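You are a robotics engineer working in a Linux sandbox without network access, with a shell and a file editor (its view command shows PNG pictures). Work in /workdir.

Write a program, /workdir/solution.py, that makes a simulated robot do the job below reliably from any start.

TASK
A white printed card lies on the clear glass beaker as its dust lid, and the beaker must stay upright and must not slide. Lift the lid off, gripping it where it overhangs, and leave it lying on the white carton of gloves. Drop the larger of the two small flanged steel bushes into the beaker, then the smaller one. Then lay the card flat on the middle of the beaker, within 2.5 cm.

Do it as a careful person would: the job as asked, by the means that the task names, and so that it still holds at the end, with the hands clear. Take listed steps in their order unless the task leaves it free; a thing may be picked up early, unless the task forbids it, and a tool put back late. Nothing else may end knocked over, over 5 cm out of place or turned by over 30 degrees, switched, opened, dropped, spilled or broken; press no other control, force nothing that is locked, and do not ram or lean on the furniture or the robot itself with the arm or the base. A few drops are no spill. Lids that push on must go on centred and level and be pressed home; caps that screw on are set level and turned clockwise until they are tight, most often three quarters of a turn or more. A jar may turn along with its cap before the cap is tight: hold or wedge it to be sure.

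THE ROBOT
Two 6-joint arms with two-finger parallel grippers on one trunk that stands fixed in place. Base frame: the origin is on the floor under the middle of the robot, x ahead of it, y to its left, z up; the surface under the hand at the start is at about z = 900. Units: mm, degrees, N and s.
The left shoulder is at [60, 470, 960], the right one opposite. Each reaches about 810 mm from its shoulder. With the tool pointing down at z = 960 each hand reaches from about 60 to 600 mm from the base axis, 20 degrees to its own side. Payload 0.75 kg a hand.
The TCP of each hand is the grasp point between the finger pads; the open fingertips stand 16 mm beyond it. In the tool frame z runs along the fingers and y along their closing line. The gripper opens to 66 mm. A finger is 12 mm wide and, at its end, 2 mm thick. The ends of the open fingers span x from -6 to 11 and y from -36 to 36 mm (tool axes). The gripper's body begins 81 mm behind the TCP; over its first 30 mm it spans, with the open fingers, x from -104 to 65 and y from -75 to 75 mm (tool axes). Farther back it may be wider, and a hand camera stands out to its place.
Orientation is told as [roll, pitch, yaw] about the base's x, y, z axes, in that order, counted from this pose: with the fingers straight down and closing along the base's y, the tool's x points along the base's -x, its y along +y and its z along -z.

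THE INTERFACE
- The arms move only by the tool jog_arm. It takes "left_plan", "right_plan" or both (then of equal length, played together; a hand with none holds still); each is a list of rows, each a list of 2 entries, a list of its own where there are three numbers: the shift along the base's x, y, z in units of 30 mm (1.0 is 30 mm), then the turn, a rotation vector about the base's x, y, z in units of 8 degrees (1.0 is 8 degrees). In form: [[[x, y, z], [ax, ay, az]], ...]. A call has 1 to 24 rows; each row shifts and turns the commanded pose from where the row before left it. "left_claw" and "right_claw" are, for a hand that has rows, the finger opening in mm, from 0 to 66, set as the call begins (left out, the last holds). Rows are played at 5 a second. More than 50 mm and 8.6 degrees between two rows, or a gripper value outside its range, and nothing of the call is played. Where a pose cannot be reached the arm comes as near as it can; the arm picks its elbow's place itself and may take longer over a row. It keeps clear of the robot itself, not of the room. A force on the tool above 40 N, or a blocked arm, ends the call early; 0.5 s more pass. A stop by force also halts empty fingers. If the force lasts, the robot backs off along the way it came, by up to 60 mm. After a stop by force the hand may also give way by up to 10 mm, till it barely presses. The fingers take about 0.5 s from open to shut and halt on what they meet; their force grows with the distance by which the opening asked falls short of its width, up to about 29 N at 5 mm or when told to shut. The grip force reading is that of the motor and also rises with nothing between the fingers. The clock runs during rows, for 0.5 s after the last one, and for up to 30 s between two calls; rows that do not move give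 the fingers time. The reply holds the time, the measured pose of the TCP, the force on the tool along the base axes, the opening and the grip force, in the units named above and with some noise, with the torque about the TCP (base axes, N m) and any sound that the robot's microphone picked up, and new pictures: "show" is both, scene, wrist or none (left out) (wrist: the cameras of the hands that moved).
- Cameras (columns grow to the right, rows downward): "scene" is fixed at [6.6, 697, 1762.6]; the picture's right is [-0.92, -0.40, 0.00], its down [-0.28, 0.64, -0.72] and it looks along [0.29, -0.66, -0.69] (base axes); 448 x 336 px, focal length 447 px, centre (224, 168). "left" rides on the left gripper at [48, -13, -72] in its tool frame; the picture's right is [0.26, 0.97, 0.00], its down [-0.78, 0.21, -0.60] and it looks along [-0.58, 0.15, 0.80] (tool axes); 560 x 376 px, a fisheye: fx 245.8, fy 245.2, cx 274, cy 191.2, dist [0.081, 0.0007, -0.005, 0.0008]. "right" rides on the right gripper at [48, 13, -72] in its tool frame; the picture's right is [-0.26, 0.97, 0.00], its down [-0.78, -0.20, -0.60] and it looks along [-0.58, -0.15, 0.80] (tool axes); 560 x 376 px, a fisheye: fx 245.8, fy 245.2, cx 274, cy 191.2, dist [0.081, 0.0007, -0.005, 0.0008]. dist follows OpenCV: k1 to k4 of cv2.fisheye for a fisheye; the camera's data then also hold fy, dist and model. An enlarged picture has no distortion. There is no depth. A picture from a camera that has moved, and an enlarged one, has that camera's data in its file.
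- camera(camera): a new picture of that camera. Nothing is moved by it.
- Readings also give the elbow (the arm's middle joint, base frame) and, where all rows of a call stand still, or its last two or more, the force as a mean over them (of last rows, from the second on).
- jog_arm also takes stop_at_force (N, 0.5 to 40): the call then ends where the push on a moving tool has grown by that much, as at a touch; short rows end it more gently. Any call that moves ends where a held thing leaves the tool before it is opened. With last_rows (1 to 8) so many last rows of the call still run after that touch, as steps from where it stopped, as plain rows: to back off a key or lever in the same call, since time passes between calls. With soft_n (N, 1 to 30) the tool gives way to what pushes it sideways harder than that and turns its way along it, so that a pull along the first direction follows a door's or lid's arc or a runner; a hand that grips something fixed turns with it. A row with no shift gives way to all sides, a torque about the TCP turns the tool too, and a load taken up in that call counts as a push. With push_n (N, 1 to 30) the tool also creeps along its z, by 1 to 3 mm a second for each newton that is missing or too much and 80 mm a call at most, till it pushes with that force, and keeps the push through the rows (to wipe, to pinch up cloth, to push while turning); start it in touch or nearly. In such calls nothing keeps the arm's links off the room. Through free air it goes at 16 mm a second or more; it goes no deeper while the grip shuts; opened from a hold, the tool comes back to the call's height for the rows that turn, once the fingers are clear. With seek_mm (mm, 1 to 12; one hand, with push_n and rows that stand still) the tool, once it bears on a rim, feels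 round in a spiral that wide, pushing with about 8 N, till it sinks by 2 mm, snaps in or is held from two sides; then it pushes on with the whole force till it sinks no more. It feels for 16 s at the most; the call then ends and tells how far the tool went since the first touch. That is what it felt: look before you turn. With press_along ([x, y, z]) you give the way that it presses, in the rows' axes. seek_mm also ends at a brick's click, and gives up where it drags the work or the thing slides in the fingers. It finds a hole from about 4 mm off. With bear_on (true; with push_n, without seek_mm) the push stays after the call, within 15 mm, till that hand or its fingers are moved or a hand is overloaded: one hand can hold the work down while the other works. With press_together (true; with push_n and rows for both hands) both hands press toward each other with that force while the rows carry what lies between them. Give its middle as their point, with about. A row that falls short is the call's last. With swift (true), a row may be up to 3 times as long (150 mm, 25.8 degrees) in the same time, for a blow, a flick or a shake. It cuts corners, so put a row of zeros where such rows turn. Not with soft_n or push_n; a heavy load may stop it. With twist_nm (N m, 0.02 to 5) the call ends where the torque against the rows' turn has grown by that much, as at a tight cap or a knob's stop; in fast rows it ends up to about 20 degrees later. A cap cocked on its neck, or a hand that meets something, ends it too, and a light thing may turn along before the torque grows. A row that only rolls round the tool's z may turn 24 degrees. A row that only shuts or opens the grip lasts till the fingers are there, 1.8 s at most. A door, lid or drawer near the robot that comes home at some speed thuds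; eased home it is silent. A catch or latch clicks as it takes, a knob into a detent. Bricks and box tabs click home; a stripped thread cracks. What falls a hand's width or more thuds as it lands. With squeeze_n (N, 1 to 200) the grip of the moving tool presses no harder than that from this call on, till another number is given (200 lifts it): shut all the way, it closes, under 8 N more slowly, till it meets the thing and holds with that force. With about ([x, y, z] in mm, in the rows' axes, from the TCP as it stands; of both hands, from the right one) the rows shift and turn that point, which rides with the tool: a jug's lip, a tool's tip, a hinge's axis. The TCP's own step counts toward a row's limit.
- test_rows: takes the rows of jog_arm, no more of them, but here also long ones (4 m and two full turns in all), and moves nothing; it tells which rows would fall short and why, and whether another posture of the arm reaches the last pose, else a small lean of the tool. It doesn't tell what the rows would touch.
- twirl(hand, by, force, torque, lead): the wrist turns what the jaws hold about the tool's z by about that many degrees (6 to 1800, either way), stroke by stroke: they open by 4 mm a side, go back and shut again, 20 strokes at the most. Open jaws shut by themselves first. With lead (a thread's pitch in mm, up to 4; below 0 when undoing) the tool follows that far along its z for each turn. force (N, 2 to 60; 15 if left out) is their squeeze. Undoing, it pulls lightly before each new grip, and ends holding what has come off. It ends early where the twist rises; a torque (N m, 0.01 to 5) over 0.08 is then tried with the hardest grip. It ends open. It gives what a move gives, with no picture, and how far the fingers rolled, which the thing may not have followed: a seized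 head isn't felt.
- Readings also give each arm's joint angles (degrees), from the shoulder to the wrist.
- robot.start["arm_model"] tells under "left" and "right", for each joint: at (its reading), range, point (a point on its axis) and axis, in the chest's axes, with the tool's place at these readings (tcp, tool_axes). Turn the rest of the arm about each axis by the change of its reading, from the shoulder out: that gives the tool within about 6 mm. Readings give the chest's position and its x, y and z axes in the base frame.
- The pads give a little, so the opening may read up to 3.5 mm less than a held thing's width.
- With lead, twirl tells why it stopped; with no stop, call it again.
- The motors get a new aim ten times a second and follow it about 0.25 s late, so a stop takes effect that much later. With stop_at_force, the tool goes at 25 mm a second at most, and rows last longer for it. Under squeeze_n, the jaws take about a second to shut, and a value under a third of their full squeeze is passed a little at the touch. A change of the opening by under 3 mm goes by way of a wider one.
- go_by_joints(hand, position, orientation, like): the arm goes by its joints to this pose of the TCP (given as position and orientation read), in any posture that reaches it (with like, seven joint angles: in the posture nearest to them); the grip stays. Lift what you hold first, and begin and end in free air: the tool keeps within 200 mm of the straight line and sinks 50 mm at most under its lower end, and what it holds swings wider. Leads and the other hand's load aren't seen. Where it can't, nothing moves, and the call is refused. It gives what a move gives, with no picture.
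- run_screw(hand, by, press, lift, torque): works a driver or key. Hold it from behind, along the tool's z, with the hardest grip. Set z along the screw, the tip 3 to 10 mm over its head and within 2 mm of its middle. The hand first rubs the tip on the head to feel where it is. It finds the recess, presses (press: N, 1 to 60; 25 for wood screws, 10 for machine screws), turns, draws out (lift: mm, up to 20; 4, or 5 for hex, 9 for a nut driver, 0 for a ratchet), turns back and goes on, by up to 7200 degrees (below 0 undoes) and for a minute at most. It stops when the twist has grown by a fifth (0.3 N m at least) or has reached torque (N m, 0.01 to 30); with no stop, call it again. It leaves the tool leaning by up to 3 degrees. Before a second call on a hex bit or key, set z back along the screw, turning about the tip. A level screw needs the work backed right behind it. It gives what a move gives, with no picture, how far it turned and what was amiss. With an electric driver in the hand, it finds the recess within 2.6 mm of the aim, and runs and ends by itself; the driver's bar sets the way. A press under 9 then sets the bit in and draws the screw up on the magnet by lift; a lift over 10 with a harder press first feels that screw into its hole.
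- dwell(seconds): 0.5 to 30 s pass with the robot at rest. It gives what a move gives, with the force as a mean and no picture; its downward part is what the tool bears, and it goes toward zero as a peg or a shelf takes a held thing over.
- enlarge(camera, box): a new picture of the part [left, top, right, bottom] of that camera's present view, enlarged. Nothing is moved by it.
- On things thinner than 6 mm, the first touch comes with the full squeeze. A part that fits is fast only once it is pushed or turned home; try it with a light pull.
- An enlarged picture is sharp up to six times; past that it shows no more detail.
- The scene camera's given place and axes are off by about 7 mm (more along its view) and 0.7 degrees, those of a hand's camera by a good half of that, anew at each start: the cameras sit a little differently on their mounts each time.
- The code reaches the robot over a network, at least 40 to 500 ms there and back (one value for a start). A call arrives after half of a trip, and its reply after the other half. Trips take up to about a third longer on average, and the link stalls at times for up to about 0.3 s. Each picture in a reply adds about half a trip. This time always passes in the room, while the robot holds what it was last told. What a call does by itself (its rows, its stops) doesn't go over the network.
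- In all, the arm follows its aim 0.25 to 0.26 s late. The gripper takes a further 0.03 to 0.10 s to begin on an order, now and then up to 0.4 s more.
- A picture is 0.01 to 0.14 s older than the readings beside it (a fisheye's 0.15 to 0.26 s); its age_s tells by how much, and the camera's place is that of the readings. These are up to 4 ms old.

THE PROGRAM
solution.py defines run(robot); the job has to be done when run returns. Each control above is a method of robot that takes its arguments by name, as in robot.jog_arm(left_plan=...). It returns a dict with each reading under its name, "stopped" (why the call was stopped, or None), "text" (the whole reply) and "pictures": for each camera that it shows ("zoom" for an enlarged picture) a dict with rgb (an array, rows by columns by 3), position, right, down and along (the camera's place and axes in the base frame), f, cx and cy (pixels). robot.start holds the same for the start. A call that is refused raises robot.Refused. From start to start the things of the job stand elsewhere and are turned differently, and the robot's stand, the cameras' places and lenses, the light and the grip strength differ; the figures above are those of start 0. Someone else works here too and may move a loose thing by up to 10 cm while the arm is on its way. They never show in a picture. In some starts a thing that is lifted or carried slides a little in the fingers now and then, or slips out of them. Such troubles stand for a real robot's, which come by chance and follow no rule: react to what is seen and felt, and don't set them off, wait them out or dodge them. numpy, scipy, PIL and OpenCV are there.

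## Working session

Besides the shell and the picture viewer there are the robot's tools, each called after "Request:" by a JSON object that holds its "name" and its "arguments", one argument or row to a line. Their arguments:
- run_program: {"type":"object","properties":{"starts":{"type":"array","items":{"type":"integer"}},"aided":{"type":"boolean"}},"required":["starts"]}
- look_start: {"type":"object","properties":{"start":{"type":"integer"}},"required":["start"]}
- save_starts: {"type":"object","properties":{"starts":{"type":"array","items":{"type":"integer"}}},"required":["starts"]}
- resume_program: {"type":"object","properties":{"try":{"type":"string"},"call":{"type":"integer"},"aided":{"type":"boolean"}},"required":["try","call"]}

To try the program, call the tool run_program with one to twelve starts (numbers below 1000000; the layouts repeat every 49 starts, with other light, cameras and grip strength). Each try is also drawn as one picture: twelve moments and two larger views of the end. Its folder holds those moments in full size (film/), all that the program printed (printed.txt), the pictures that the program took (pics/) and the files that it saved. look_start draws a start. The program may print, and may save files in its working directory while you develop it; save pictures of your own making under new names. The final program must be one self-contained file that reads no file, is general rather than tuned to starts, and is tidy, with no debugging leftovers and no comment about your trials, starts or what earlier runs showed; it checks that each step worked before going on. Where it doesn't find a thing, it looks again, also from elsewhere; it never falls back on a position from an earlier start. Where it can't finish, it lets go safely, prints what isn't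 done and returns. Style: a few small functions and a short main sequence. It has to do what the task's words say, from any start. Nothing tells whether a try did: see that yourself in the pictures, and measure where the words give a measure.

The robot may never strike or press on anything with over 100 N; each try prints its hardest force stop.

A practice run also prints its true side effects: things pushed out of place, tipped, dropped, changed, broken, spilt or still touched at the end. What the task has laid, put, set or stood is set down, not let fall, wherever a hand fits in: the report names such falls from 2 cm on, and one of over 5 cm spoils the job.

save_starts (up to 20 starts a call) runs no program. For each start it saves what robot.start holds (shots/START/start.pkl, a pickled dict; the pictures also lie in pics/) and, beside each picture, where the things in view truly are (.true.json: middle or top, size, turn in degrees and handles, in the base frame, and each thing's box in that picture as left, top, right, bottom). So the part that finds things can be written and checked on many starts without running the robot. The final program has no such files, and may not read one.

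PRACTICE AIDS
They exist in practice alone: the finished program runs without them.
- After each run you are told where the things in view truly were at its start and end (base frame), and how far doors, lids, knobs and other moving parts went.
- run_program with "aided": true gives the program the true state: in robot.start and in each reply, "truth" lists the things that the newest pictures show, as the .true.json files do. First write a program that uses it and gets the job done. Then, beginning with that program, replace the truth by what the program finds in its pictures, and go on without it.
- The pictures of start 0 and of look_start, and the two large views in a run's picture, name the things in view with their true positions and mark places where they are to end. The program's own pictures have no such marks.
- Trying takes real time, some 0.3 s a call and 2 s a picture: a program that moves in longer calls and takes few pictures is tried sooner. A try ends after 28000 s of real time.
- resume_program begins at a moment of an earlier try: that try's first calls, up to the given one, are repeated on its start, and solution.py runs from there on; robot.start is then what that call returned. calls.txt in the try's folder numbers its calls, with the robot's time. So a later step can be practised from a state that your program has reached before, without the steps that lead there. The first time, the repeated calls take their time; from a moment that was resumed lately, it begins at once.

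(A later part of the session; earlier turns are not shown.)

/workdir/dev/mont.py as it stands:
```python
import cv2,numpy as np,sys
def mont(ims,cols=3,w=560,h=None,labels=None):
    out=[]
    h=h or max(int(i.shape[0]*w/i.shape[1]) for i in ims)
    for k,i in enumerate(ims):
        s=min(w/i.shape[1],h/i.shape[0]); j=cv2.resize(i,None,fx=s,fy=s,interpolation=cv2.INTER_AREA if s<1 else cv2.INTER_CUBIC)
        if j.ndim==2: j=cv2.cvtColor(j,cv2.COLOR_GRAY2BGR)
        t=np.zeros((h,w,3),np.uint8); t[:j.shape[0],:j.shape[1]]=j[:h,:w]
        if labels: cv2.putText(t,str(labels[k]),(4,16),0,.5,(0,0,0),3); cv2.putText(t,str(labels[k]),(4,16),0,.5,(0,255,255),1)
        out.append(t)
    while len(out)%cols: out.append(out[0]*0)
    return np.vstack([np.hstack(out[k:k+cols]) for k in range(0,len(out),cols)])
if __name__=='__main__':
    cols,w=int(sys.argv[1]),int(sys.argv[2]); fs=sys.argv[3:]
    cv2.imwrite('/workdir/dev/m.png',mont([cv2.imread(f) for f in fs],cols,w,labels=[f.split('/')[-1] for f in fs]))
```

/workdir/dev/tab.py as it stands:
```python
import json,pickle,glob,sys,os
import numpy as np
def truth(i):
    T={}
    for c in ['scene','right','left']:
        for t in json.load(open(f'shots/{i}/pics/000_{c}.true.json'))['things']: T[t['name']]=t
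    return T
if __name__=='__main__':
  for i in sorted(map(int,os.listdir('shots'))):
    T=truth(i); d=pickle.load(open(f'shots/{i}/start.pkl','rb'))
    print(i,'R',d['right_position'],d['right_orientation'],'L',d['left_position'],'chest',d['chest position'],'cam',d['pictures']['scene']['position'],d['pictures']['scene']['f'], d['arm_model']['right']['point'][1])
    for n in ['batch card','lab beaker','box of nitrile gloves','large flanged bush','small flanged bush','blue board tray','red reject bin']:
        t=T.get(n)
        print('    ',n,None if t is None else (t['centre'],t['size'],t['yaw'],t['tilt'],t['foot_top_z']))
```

```bash
cd /workdir && tail -n 45 solution.py && cat dev/t3.py && cat dev/t8.py && cat runs/008_start0/notes.txt | head -80
```

```text
                if i: q1=s.ik(s.tp+d*i/n,rot(w*i/n)@s.tR,q); s.lean=np.clip(s.lean+(q1-q)/.08,-1,1); q=q1
                else: s.lean*=0
                cp,cR=s.cmd(q-s.dq); cp=cp+s.trim
                rows.append([((cp-s.cp)/30).tolist(),(rotvec(cR@s.cR.T)/8).tolist()]); s.cp,s.cR=cp,cR
            a={s.side+'_plan':rows}
            if claw is not None: a[s.side+'_claw']=claw
            s.take(s.robot.jog_arm(**a,**kw)); e=s.tp-p
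            note(s.side,'t',s.r['time'],'try',k,'to',p.round(1),'err',e.round(1),'rot',rotvec(s.tR@R.T).round(1),'F',s.r[s.side+'_wrist_force'],'open',s.r[s.side+'_opening'],s.r[s.side+'_gripper_force'],s.r['stopped'],[l for l in s.r['text'].split('\n') if 'sound' in l or 'heard' in l])
            if np.linalg.norm(e)<tol or s.r['stopped']: break
            s.trim=np.clip(s.trim-.7*e,-8,8)
    def claw(s,o,rows=3,**kw):
        s.take(s.robot.jog_arm(**{s.side+'_plan':[[[0,0,0],[0,0,0]]]*rows,s.side+'_claw':o},**kw)); note('claw',o,s.r['time'],s.r[s.side+'_opening'],s.r[s.side+'_gripper_force'],s.tp.round(1),s.r['stopped'],{k:v for k,v in s.r.items() if not k.startswith(('left','right','chest','truth','text','pictures'))})
    def shot(s,tag,X=None,pad=10,**kw):
        r=s.robot.camera(camera=s.side) if X is None else s.zoom(X,pad)
        keep(tag,r,side=s.side,tp=s.tp,tR=s.tR,cam=s.tp+s.tR@(s.mp+s.dm),camR=s.tR@s.mR,**kw)
        note('   shot',tag,[(n[:6],t['centre'],t['yaw'],t['tilt']) for n in('batch card','lab beaker','large flanged bush') for t in [thing(r,n)] if t])
        return r
def cube(c,h): return np.array(c)+h*np.array([[a,b,d] for a in(-1,1) for b in(-1,1) for d in(-1,1)])
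def main(robot):
    keep('start',robot.start); card=thing(robot.start,'batch card'); C=np.array(card['centre'])
    a,b=Arm2(robot,'right'),Arm2(robot,'left')
    def tr(): note('     ',[(n[:6],t['centre'],t['yaw'],t['tilt']) for n in('batch card','lab beaker','large flanged bush','small flanged bush') for t in [thing(a.r,n)] if t])
    a.claw(34)
    R=aim(92,38,90); u=rot([0,0,92])[:,0]; G=C-u*63+[0,0,2]; up=np.array([0,0,1.])
    a.to(G-R[:,2]*50+[0,0,120],R)
    a.glide(G-u*40+up*12,R)
    a.glide(G,R,step=5); a.claw(24); a.shot('in')
    for al in (5,10,15,20,25,30,35):
        s,c=np.sin(np.radians(al)),np.cos(np.radians(al)); a.glide(G+up*(12+98*s)+u*98*(1-c),R,step=3,tries=1); a.claw(24,10); tr()
    a.claw(0); tr(); a.glide(a.tp+up*70,R); tr()
    box=thing(robot.start,'box of nitrile gloves'); u=rot([0,0,71])[:,0]; R=aim(71,28,90); E=np.array(box['centre'])+[0,0,34]-u*(61+32)
    def arc(al): s,c=np.sin(np.radians(al)),np.cos(np.radians(al)); return E+up*127*s+u*127*(1-c)
    a.to(arc(28)+up*100,R); a.glide(arc(28)+up*8,R); a.shot('held'); tr()
    a.claw(20); tr()
    for al in (20,10,0): a.glide(arc(al)+up*10,R,step=3,tries=1); tr()
    a.claw(34); a.glide(E+up*2,R,step=3); a.shot('laid'); tr(); a.glide(E-u*40+up*12,R); tr(); a.glide(a.tp+up*130,R)
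    a.to([380,-300,1150],aim(20,80,0)); a.shot('carton'); a.shot('carton',cube(box['centre'],100))
    for n in('large flanged bush','small flanged bush'):
        B=np.array(thing(robot.start,n)['centre']); R=aim(63,80,0); a.claw(50)
        a.to(B+up*170,R); a.shot('bush',cube(B,20))
        a.glide(B+up*60,R);  a.shot('bush',cube(B,20))
        T=np.r_[B[:2],904]-R@[3,0,17]
        a.glide(T,R); a.claw(0); a.shot('grip',cube(B,25)); tr()
        a.glide(T+up*150,R); tr(); R=aim(46,55,0); T=C+[0,0,0]-R@[3,0,10]
        a.to(T+up*80,R); a.shot('over'); a.shot('over',cube(C-up*40,45)); a.glide(T-up*8,R); tr(); a.claw(34); note(a.r['text'][-300:]); tr(); a.glide(T+up*100,R); a.claw(66); tr(); a.shot('dropped',cube(C-up*40,45))
import sys; sys.path.insert(0,'dev')
from base1 import *
from pnp0 import rays
from scipy.optimize import least_squares
from scipy.ndimage import map_coordinates
from mont import mont
np.set_printoptions(suppress=True,precision=2,linewidth=200)
def quad(p):
    im=cv2.GaussianBlur(p['rgb'].astype(np.float32),(0,0),1); g=im.min(2); best=None
    for th in range(130,250,8):
        cs,_=cv2.findContours(cv2.morphologyEx((g>th).astype(np.uint8),cv2.MORPH_CLOSE,np.ones((3,3))),cv2.RETR_EXTERNAL,cv2.CHAIN_APPROX_NONE)
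        for c in cs:
            if cv2.contourArea(c)<8000: continue
            a=cv2.approxPolyDP(c,6,True)
            if len(a)==4 and a.min()>2 and a.max()<557:
                a=a[:,0].astype(float); pts=[];sc=0
                for i in range(4):
                    A,B=a[i],a[(i+1)%4]; t=(B-A)/np.linalg.norm(B-A); n=np.array([-t[1],t[0]]); n*=np.sign(n@(A-a.mean(0)))
                    s=np.arange(-7,7.1,.25); P=A+np.linspace(.1,.9,20)[:,None]*(B-A); Q=P[:,None]+s[None,:,None]*n
                    v=-np.gradient(map_coordinates(g,[Q[...,1],Q[...,0]],order=3),axis=1); pts.append(P+s[v.argmax(1)][:,None]*n); sc+=np.median(v.max(1))
                if best is None or sc>best[0]: best=(sc,np.array(pts),a)
    return best
out={}
for run in sys.argv[1:]:
    L=pickle.load(open(run+'/log.pkl','rb')); t=thing(L[0][1],'batch card'); rows=[]
    for tag,r,k in L[1:]:
        p=r['pictures']['zoom']; b=quad(p)
        if b is None: continue
        R=np.column_stack([p['right'],p['down'],p['along']]); c0=np.array(t['centre'])+[0,0,1]; D=rays(p,b[1]+.5); Y=rot([0,0,t['yaw']])
        def plane(x):
            d=D@(rot(x[3:])@R).T; o=p['position']+x[:3]; return (o+d*((997-o[2])/d[:,2])[:,None]-c0)@Y
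        P=plane(np.zeros(6)).reshape(4,20,3); m=(P.mean(1)-P.mean((0,1)))[:,:2]/[63.5,38]; ax=abs(m).argmax(1); sg=np.sign(m[range(4),ax])
        def res(x):
            P=plane(x).reshape(4,20,3); return np.concatenate([P[i,:,ax[i]]*sg[i]-[63.5,38][ax[i]] for i in range(4)])
        x=least_squares(res,np.zeros(6)).x; x=least_squares(res,x,loss='cauchy',f_scale=.2).x
        if np.median(abs(res(x)))<.2 and abs(x[3:]).max()<12:
            pc=p['position']+x[:3]; tcp=pc+rot(x[3:])@(k['p']-p['position'])
            rows.append(dict(k,x=x,cam=p['position'],camR=R)); 
            if run==sys.argv[1] or run==sys.argv[2]: print(k['side'][0],k['q'].round(),'tcp err',(tcp-k['p']).round(1),'rot',x[3:].round(1),'in tool',(k['R'].T@x[3:]).round(1))
    out[run]=(L[0][1],rows); print(run,len(rows))
pickle.dump(out,open('dev/cal.pkl','wb'))
import sys; sys.path.insert(0,'dev')
from base1 import *
from tab import truth
def samp(p,X):
    u=project(p,X).astype(int); h,w=p['rgb'].shape[:2]; ok=(u[:,0]>=0)&(u[:,0]<w)&(u[:,1]>=0)&(u[:,1]<h); return p['rgb'][u[ok,1],u[ok,0]].astype(float)
G=np.array([[x,y,900] for x in range(300,520,5) for y in range(-600,600,5)]); rows=[]
for i in range(37):
    st=pickle.load(open(f'shots/{i}/start.pkl','rb')); T=truth(i)
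    for c in('right','scene'):
        p=st['pictures'][c]; s=samp(p,G); s=s[s[:,1]>100]; b=np.median(s,0); bc=np.median(s/s[:,1:2],0)
        t=T['box of nitrile gloves']; w=samp(p,np.array(t['centre'])+np.array([[x,y,33] for x in range(-40,41,4) for y in range(-40,41,4)])); w=w[w.min(1)>b[2]*1.1]
        if len(w)<30: continue
        w=w[w[:,0]>=np.median(w[:,0])]; w=np.median(w,0)
        rows.append(np.r_[c=='scene',b,bc[[0,2]],w,w[2]/w[1]/bc[2],w[1]/b[1],w[0]/w[1]/bc[0]])
R=np.array(rows)
for k in(0,1): print(np.percentile(R[R[:,0]==k,1:],[0,10,50,90,100],axis=0))
for run in('004_start3','004_start9'):
    L=pickle.load(open(f'runs/{run}/log.pkl','rb')); t=thing(L[0][1],'batch card')
    for tag,r,k in L[1:9]:
        p=r['pictures']['zoom']; s=p['rgb'].reshape(-1,3).astype(float)+.1; w=np.median(s[s.min(1)>np.percentile(s.min(1),93)],0); s=s[(s[:,1]>90)&(abs(s[:,0]/s[:,1]-1)<.1)&(s[:,2]/s[:,1]<.93)]; print(np.median(s,0).round(),np.median(s/s[:,1:2],0)[[0,2]],w.round(),end=' | ')
    print()
claw 34 1.5 33.9 0.0 [ 301.1 -183.4 1181.6] None {'stopped': None, 'time': 1.5}
left t 10.4 try 0 to [ 385.  -10. 1010.] err [-0.5 -1.1 -0.6] rot [-0.2  0.3 -0. ] F [0.9, -4.4, -2.0] open 66.0 0.1 None []
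right t 14.7 try 0 to [ 493.7 -131.9 1015.1] err [ 1.1 -1.2 -0.6] rot [-0.3 -0.1  0. ] F [3.8, 1.0, -1.6] open 33.9 0.1 None []
right t 16.5 try 1 to [ 493.7 -131.9 1015.1] err [ 0.2 -0.2 -0.3] rot [-0.3 -0.1  0.2] F [4.7, 0.5, -1.3] open 33.9 0.0 None []
   shot pre [('batch ', [490.0, -25.0, 996.0], 92.0, 0), ('lab be', [488.0, -25.0, 947.0], 3.0, 0), ('large ', [284.0, -19.0, 911.0], -169.0, 0)]
right t 20.4 try 0 to [492.1 -85.  998. ] err [ 1.1 -0.9 -0.8] rot [-0.1 -0.1  0. ] F [-1.7, 0.0, -0.5] open 33.9 0.1 None []
right t 22.2 try 1 to [492.1 -85.  998. ] err [0.2 0.2 0.7] rot [-0.  -0.4  0.1] F [6.1, 3.2, -0.1] open 33.9 0.0 None []
   shot in [('batch ', [490.0, -25.0, 996.0], 92.0, 0), ('lab be', [488.0, -25.0, 947.0], 3.0, 0), ('large ', [284.0, -19.0, 911.0], -169.0, 0)]
   shot w [('batch ', [490.0, -25.0, 996.0], 92.0, 0), ('lab be', [488.0, -25.0, 947.0], 3.0, 0), ('large ', [284.0, -19.0, 911.0], -169.0, 0)]
claw 16 24.5 15.9 0.1 [492.2 -84.8 998.8] None {'stopped': None, 'time': 24.5}
   shot w [('batch ', [490.0, -25.0, 996.0], 92.0, 0), ('lab be', [488.0, -25.0, 947.0], 3.0, 0), ('large ', [284.0, -19.0, 911.0], -169.0, 0)]
right t 27.3 try 0 to [ 492.1  -85.  1013. ] err [ 0.3 -0.5  0.3] rot [-0.4 -0.2  0.1] F [-4.4, 0.0, -0.9] open 15.9 0.1 None []
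   shot w [('batch ', [490.0, -25.0, 999.0], 92.0, 5), ('lab be', [488.0, -25.0, 947.0], 3.0, 0), ('large ', [284.0, -19.0, 911.0], -169.0, 0)]
right t 30.2 try 0 to [ 492.  -81. 1030.] err [ 0.6 -2.  -0.1] rot [-0.4 -0.2  0.2] F [-1.5, -0.4, -1.7] open 15.9 0.1 None []
right t 32.0 try 1 to [ 492.  -81. 1030.] err [ 0.2 -1.3  0.5] rot [-0.3 -0.1  0.3] F [-7.6, -4.9, -2.8] open 15.9 0.1 None []
   shot w [('batch ', [490.0, -21.0, 1005.0], 92.0, 16), ('lab be', [488.0, -25.0, 947.0], 2.0, 0), ('large ', [284.0, -19.0, 911.0], -169.0, 0)]
claw 0 33.9 1.2 28.8 [ 492.4  -81.9 1031.1] None {'stopped': None, 'time': 33.9}
   shot w [('batch ', [490.0, -19.0, 1011.0], 92.0, 17), ('lab be', [488.0, -25.0, 947.0], 2.0, 0), ('large ', [284.0, -19.0, 911.0], -169.0, 0)]
   shot held [('batch ', [490.0, -19.0, 1011.0], 92.0, 17), ('lab be', [488.0, -25.0, 947.0], 2.0, 0), ('large ', [284.0, -19.0, 911.0], -169.0, 0)]
right t 37.1 try 0 to [ 492.1  -85.  1068. ] err [ 0.1 -0.2  1. ] rot [-0.3 -0.4  0.2] F [1.6, 2.9, -1.5] open 1.2 28.9 None []
   shot w [('batch ', [490.0, -22.0, 1049.0], 92.0, 17), ('lab be', [488.0, -25.0, 947.0], 2.0, 0), ('large ', [284.0, -19.0, 911.0], -169.0, 0)]
   shot held [('batch ', [490.0, -22.0, 1049.0], 92.0, 17), ('lab be', [488.0, -25.0, 947.0], 2.0, 0), ('large ', [284.0, -19.0, 911.0], -169.0, 0)]
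right t 40.4 try 0 to [ 492.1  -85.  1068. ] err [ 0.7 -0.1  0.1] rot [-0.3 -0.1  0.1] F [3.1, 2.1, 0.4] open 1.2 28.7 None []
   shot w [('batch ', [490.0, -19.0, 1072.0], 92.0, 3), ('lab be', [488.0, -25.0, 947.0], 2.0, 0), ('large ', [284.0, -19.0, 911.0], -169.0, 0)]
   shot held [('batch ', [490.0, -19.0, 1072.0], 92.0, 3), ('lab be', [488.0, -25.0, 947.0], 2.0, 0), ('large ', [284.0, -19.0, 911.0], -169.0, 0)]
   shot w [('batch ', [490.0, -20.0, 1073.0], 92.0, 3), ('lab be', [488.0, -25.0, 947.0], 2.0, 0), ('large ', [284.0, -19.0, 911.0], -169.0, 0)]
```

```bash
cd /workdir && python3 dev/mont.py 3 560 start0/pics/000_scene.png start0/pics/000_right.png start0/pics/000_left.png $(ls runs/009_start0/pics/*.png | head -9) && cat shots/0/pics/000_scene.true.json | head -c 3500
```

```text
{"time_s": 0.0, "things": [{"name": "batch card", "centre": [490.0, -25.0, 996.0], "size": [127.0, 76.0, 2.0], "yaw": 92.0, "tilt": 0, "foot_top_z": [995.0, 997.0], "box": [137, 132, 185, 170]}, {"name": "box of nitrile gloves", "centre": [404.0, -339.0, 933.0], "size": [215.0, 122.0, 66.0], "yaw": 161.0, "tilt": 0, "foot_top_z": [900.0, 966.0], "box": [200, 81, 278, 142]}, {"name": "large flanged bush", "centre": [284.0, -19.0, 911.0], "size": [27.0, 26.0, 22.0], "yaw": -169.0, "tilt": 0, "foot_top_z": [900.0, 922.0], "box": [229, 191, 240, 205]}, {"name": "lab beaker", "centre": [488.0, -25.0, 947.0], "size": [75.0, 71.0, 95.0], "yaw": 3.0, "tilt": 0, "foot_top_z": [900.0, 995.0], "box": [150, 153, 178, 185]}, {"name": "small flanged bush", "centre": [275.0, 35.0, 910.0], "size": [19.0, 18.0, 20.0], "yaw": 1.0, "tilt": 0, "foot_top_z": [900.0, 920.0], "box": [226, 209, 234, 220]}, {"name": "bench brush", "centre": [400.0, 610.0, 917.0], "size": [95.0, 36.0, 34.0], "yaw": 175.0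, "tilt": 0, "foot_top_z": [900.0, 934.0]}, {"name": "green pass bin", "centre": [328.0, 300.0, 927.0], "size": [110.0, 150.0, 55.0], "yaw": 90.0, "tilt": 0, "foot_top_z": [900.0, 955.0], "box": [111, 282, 186, 332]}, {"name": "green circuit board", "centre": [584.0, -195.0, 910.0], "size": [56.0, 38.0, 11.0], "yaw": 94.0, "tilt": 0, "foot_top_z": [904.0, 915.0], "box": [155, 123, 174, 135]}, {"name": "ink pad", "centre": [603.0, 405.0, 908.0], "size": [110.0, 144.0, 16.0], "yaw": -90.0, "tilt": 0, "foot_top_z": [900.0, 916.0], "box": [0, 260, 58, 326]}, {"name": "green circuit board", "centre": [584.0, -121.0, 910.0], "size": [56.0, 38.0, 11.0], "yaw": 86.0, "tilt": 0, "foot_top_z": [904.0, 915.0], "box": [142, 137, 154, 150]}, {"name": "cleaning sponge", "centre": [570.0, 610.0, 916.0], "corners": [[525.0, 640.0, 929.0], [525.0, 580.0, 903.0], [615.0, 580.0, 903.0], [615.0, 640.0, 903.0]], "top_z": 932.0}, {"name": "green circuit board", "centre": [584.0, -269.0, 910.0], "size": [56.0, 38.0, 11.0], "yaw": 93.0, "tilt": 0, "foot_top_z": [904.0, 915.0], "box": [167, 109, 185, 123]}, {"name": "blue board tray", "centre": [613.0, -195.0, 904.0], "size": [236.0, 124.0, 8.0], "yaw": 90.0, "tilt": 0, "foot_top_z": [900.0, 908.0], "box": [118, 102, 191, 154]}, {"name": "small silver module", "centre": [583.0, -368.0, 918.0], "size": [32.0, 40.0, 28.0], "yaw": 93.0, "tilt": 0, "foot_top_z": [904.0, 931.0], "box": [183, 90, 198, 103]}, {"name": "shims drawer", "centre": [392.0, -265.0, 763.0], "handles": [[214.0, -266.0, 781.0]], "moves": "slides", "axis": [-1.0, 0.0, 0.0], "now": 0.0, "shut_open": [0.0, 340.0], "box": [249, 145, 294, 237]}, {"name": "green circuit board", "centre": [642.0, -195.0, 910.0], "size": [56.0, 38.0, 11.0], "yaw": 91.0, "tilt": 0, "foot_top_z": [904.0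, 915.0], "box": [138, 118, 158, 132]}]}
```

View /workdir/dev/m.png

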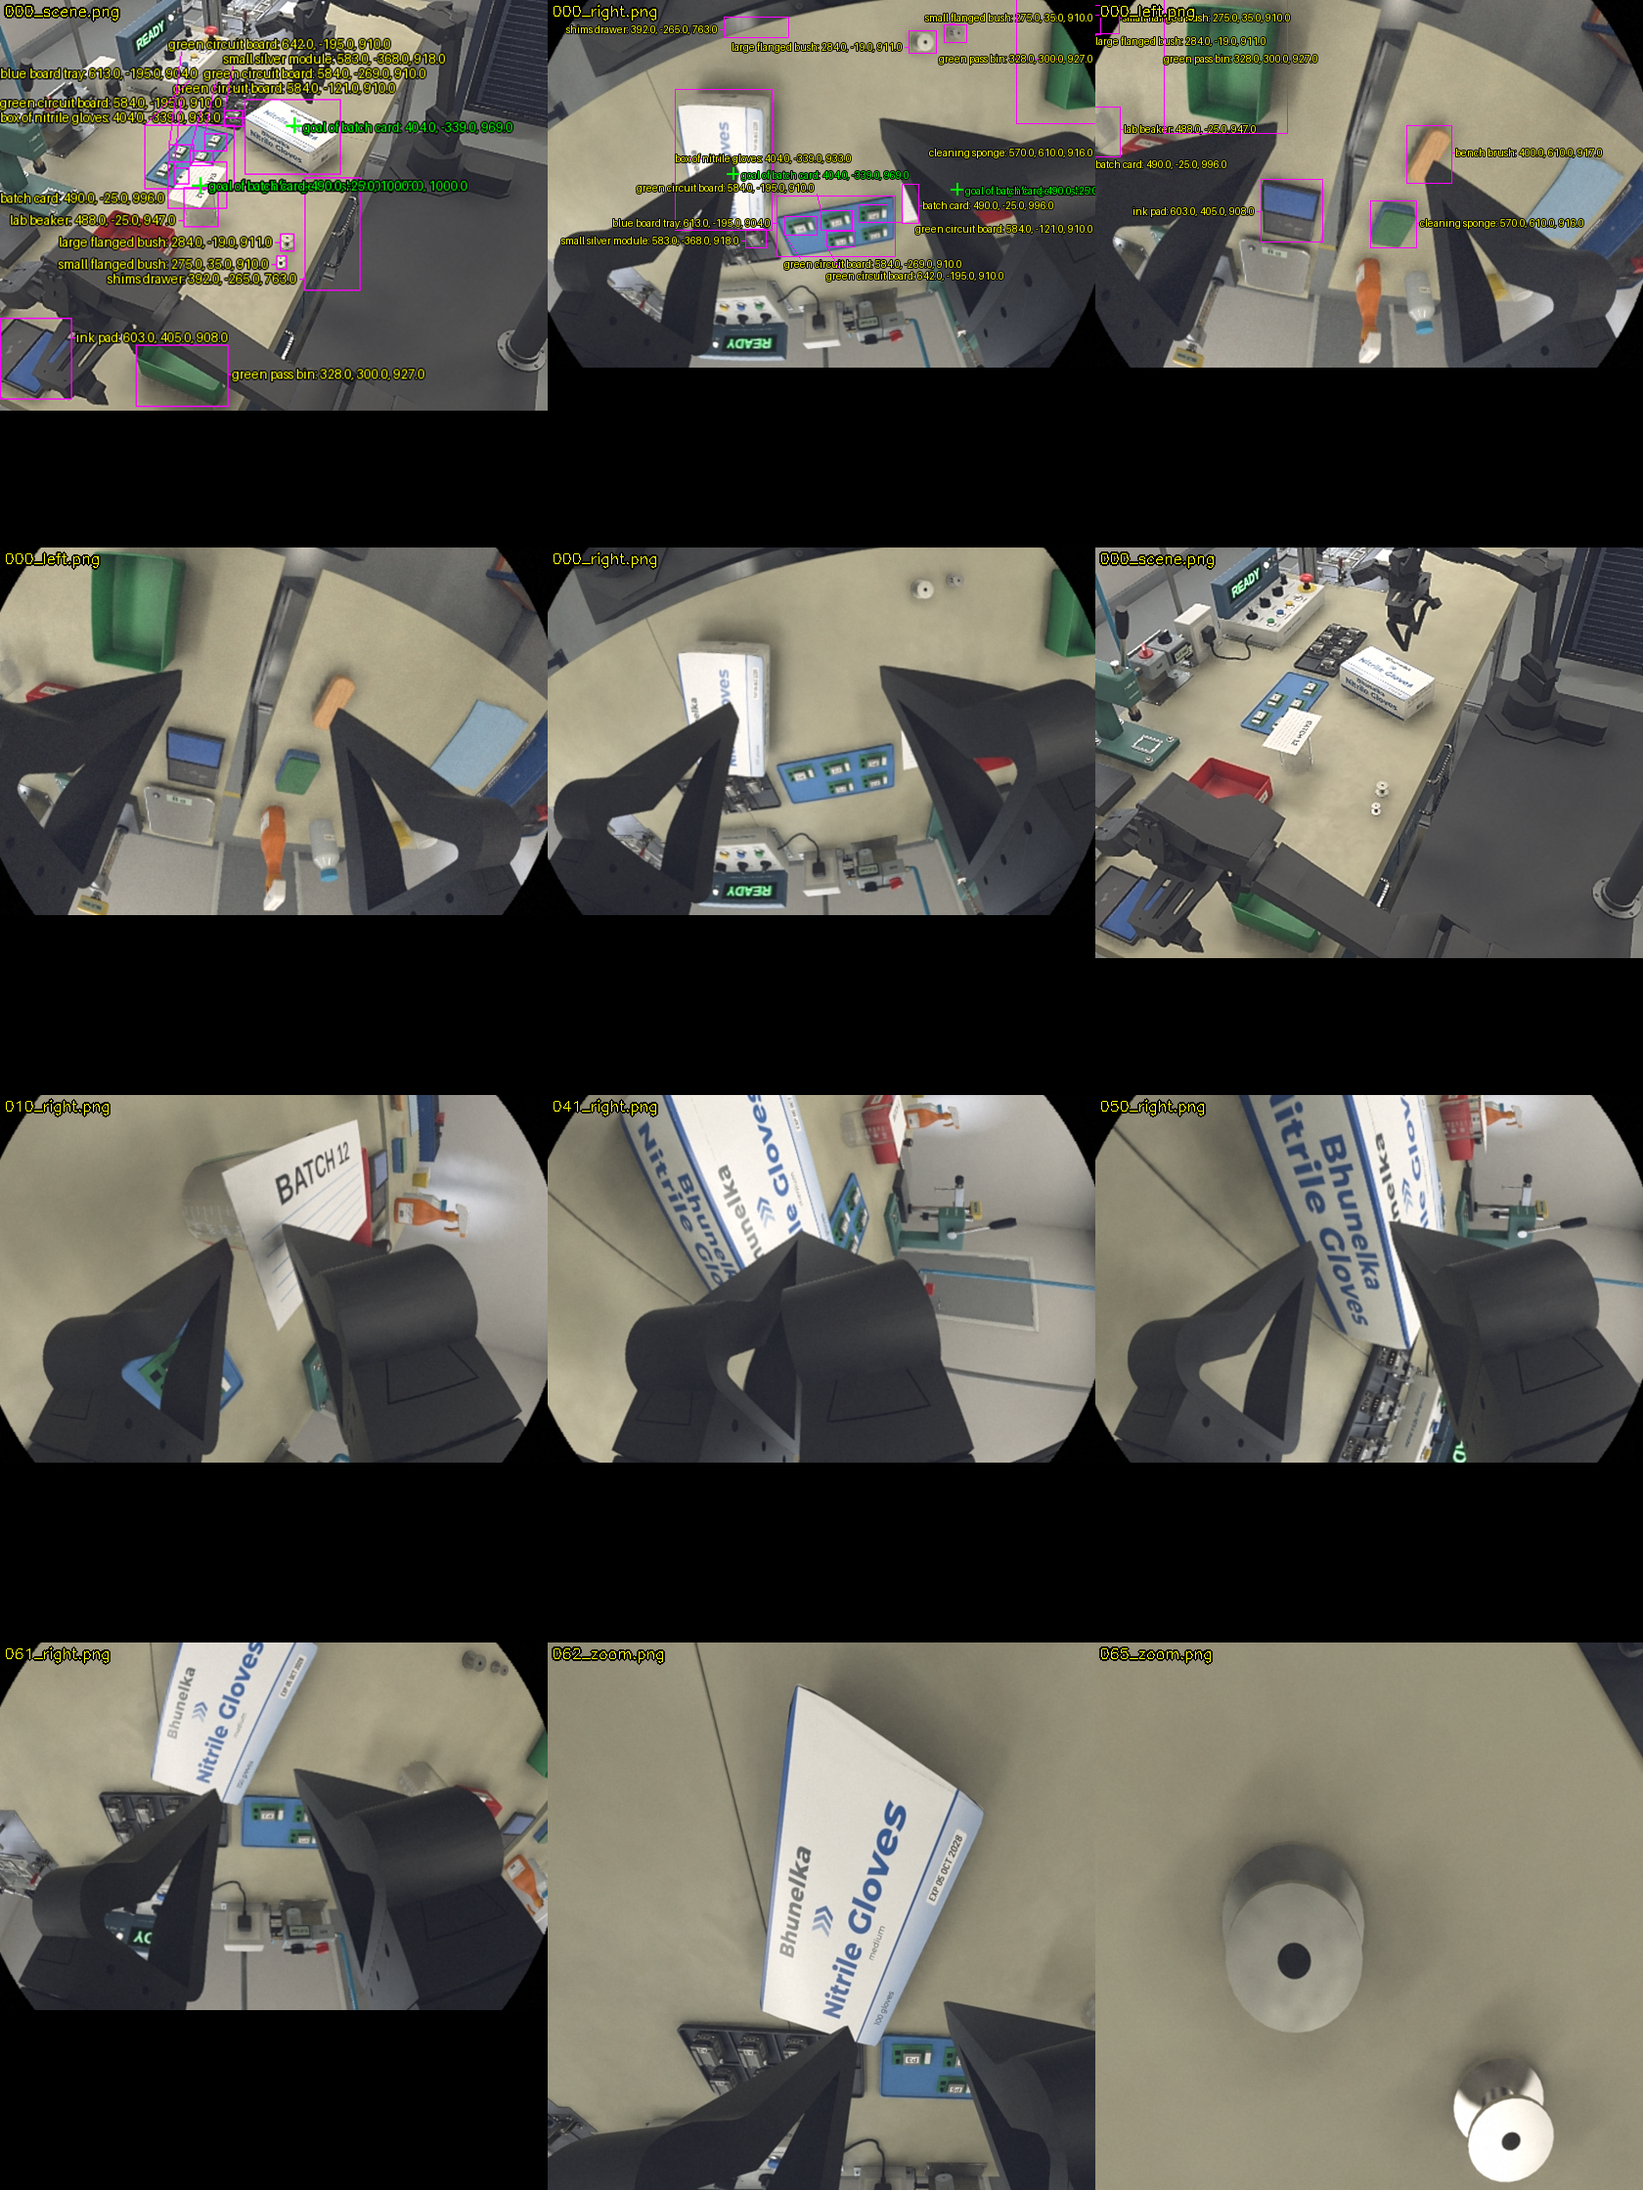

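```bash
cd /workdir && ls runs/009_start0/pics/*.png runs/008_start0/pics/*.png | xargs -n1 basename | tr '\n' ' '; cat runs/009_start0/pics/062_zoom.json; python3 dev/mont.py 4 400 $(ls runs/009_start0/pics/*zoom.png | tail -7) $(ls runs/008_start0/pics/*zoom.png | tail -5); python3 -c "
import pickle
L=pickle.load(open('runs/009_start0/log.pkl','rb'))
print(L[0][1]['arm_model']['right']); print(L[0][1].keys()); print(L[0][1]['text'][:600])"; grep -n -i -E "thud|sound|heard" runs/009_start0/notes.txt | head -5 | cut -c1-400
```

```text
000_left.png 000_right.png 000_scene.png 009_right.png 013_right.png 014_zoom.png 016_zoom.png 019_zoom.png 022_zoom.png 025_zoom.png 026_right.png 028_zoom.png 029_right.png 032_zoom.png 033_right.png 036_zoom.png 000_left.png 000_right.png 000_scene.png 010_right.png 041_right.png 050_right.png 061_right.png 062_zoom.png 065_zoom.png 068_zoom.png 071_zoom.png 075_right.png 076_zoom.png 087_zoom.png 091_zoom.png 093_zoom.png 097_zoom.png 101_right.png 102_zoom.png 110_zoom.png {"position": [317.9, -308.8, 1208.9], "right": [-0.0672, 0.9977, 0.0034], "down": [0.696, 0.0444, 0.7167], "along": [0.7149, 0.0505, -0.6973], "f": 295.7, "cx": 372.6, "cy": 443.5, "age_s": 0.223}{'at': [49.55, 9.5, 0.0, 53.68, 0.06, 117.44, 49.4], 'range': [[-175.0, 175.0], [-104.0, 70.0], [0.0, 0.0], [2.0, 178.0], [-175.0, 175.0], [-105.0, 126.0], [-175.0, 175.0]], 'point': [[60.0, -470.0, -48.0], [60.0, -470.0, 0.0], [60.0, -470.0, 0.0], [130.2, -387.6, 286.1], [246.0, -251.8, 376.3], [303.9, -183.9, 421.4], [303.1, -184.7, 316.7]], 'axis': [[0.0, 0.0, 1.0], [-0.761, 0.6488, 0.0], [0.0, 0.0, 0.0], [-0.761, 0.6488, 0.0], [0.579, 0.6791, 0.4512], [-0.7612, 0.6485, 0.0009], [-0.0077, -0.0077, -0.9999]], 'slides': [False, False, False, False, False, False, False],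 'tcp': [302.5, -185.4, 221.7], 'tool_axes': [[-1.0, -0.0023, 0.0069], [-0.0023, 1.0, -0.0077], [-0.0069, -0.0077, -0.9999]]}
dict_keys(['stopped', 'text', 'time', 'left_position', 'left_orientation', 'left_wrist_force', 'left_ft_torque', 'left_opening', 'left_gripper_force', 'left_joint angles', 'left_elbow', 'right_position', 'right_orientation', 'right_wrist_force', 'right_ft_torque', 'right_opening', 'right_gripper_force', 'right_joint angles', 'right_elbow', 'chest position', 'chest axes', 'truth', 'pictures', 'arm_model'])
time: 0.0
left_position: [300.7, 469.8, 1178.6]
left_orientation: [0.0, 0.4, 0.1]
left_wrist_force: [0.0, 0.4, -0.3]
left_ft_torque: [0.0, 0.02, 0.03]
left_opening: 66.0
left_gripper_force: 0.1
left_joint angles: [0.0, -17.8, 0.0, 85.4, 0.0, 112.9, 0.1]
left_elbow: [25.0, 470.0, 1264.1]
right_position: [302.4, -185.4, 1181.6]
right_orientation: [-0.4, 0.4, 0.1]
right_wrist_force: [-0.9, -1.1, -0.7]
right_ft_torque: [-0.04, 0.03, -0.02]
right_opening: 66.0
right_gripper_force: 0.0
right_joint angles: [49.5, 9.5, 0.0, 53.7, 0.1, 117.4, 49.4]
right_elbow: [130.0, -388.1, 1245.9]
chest position: [
```

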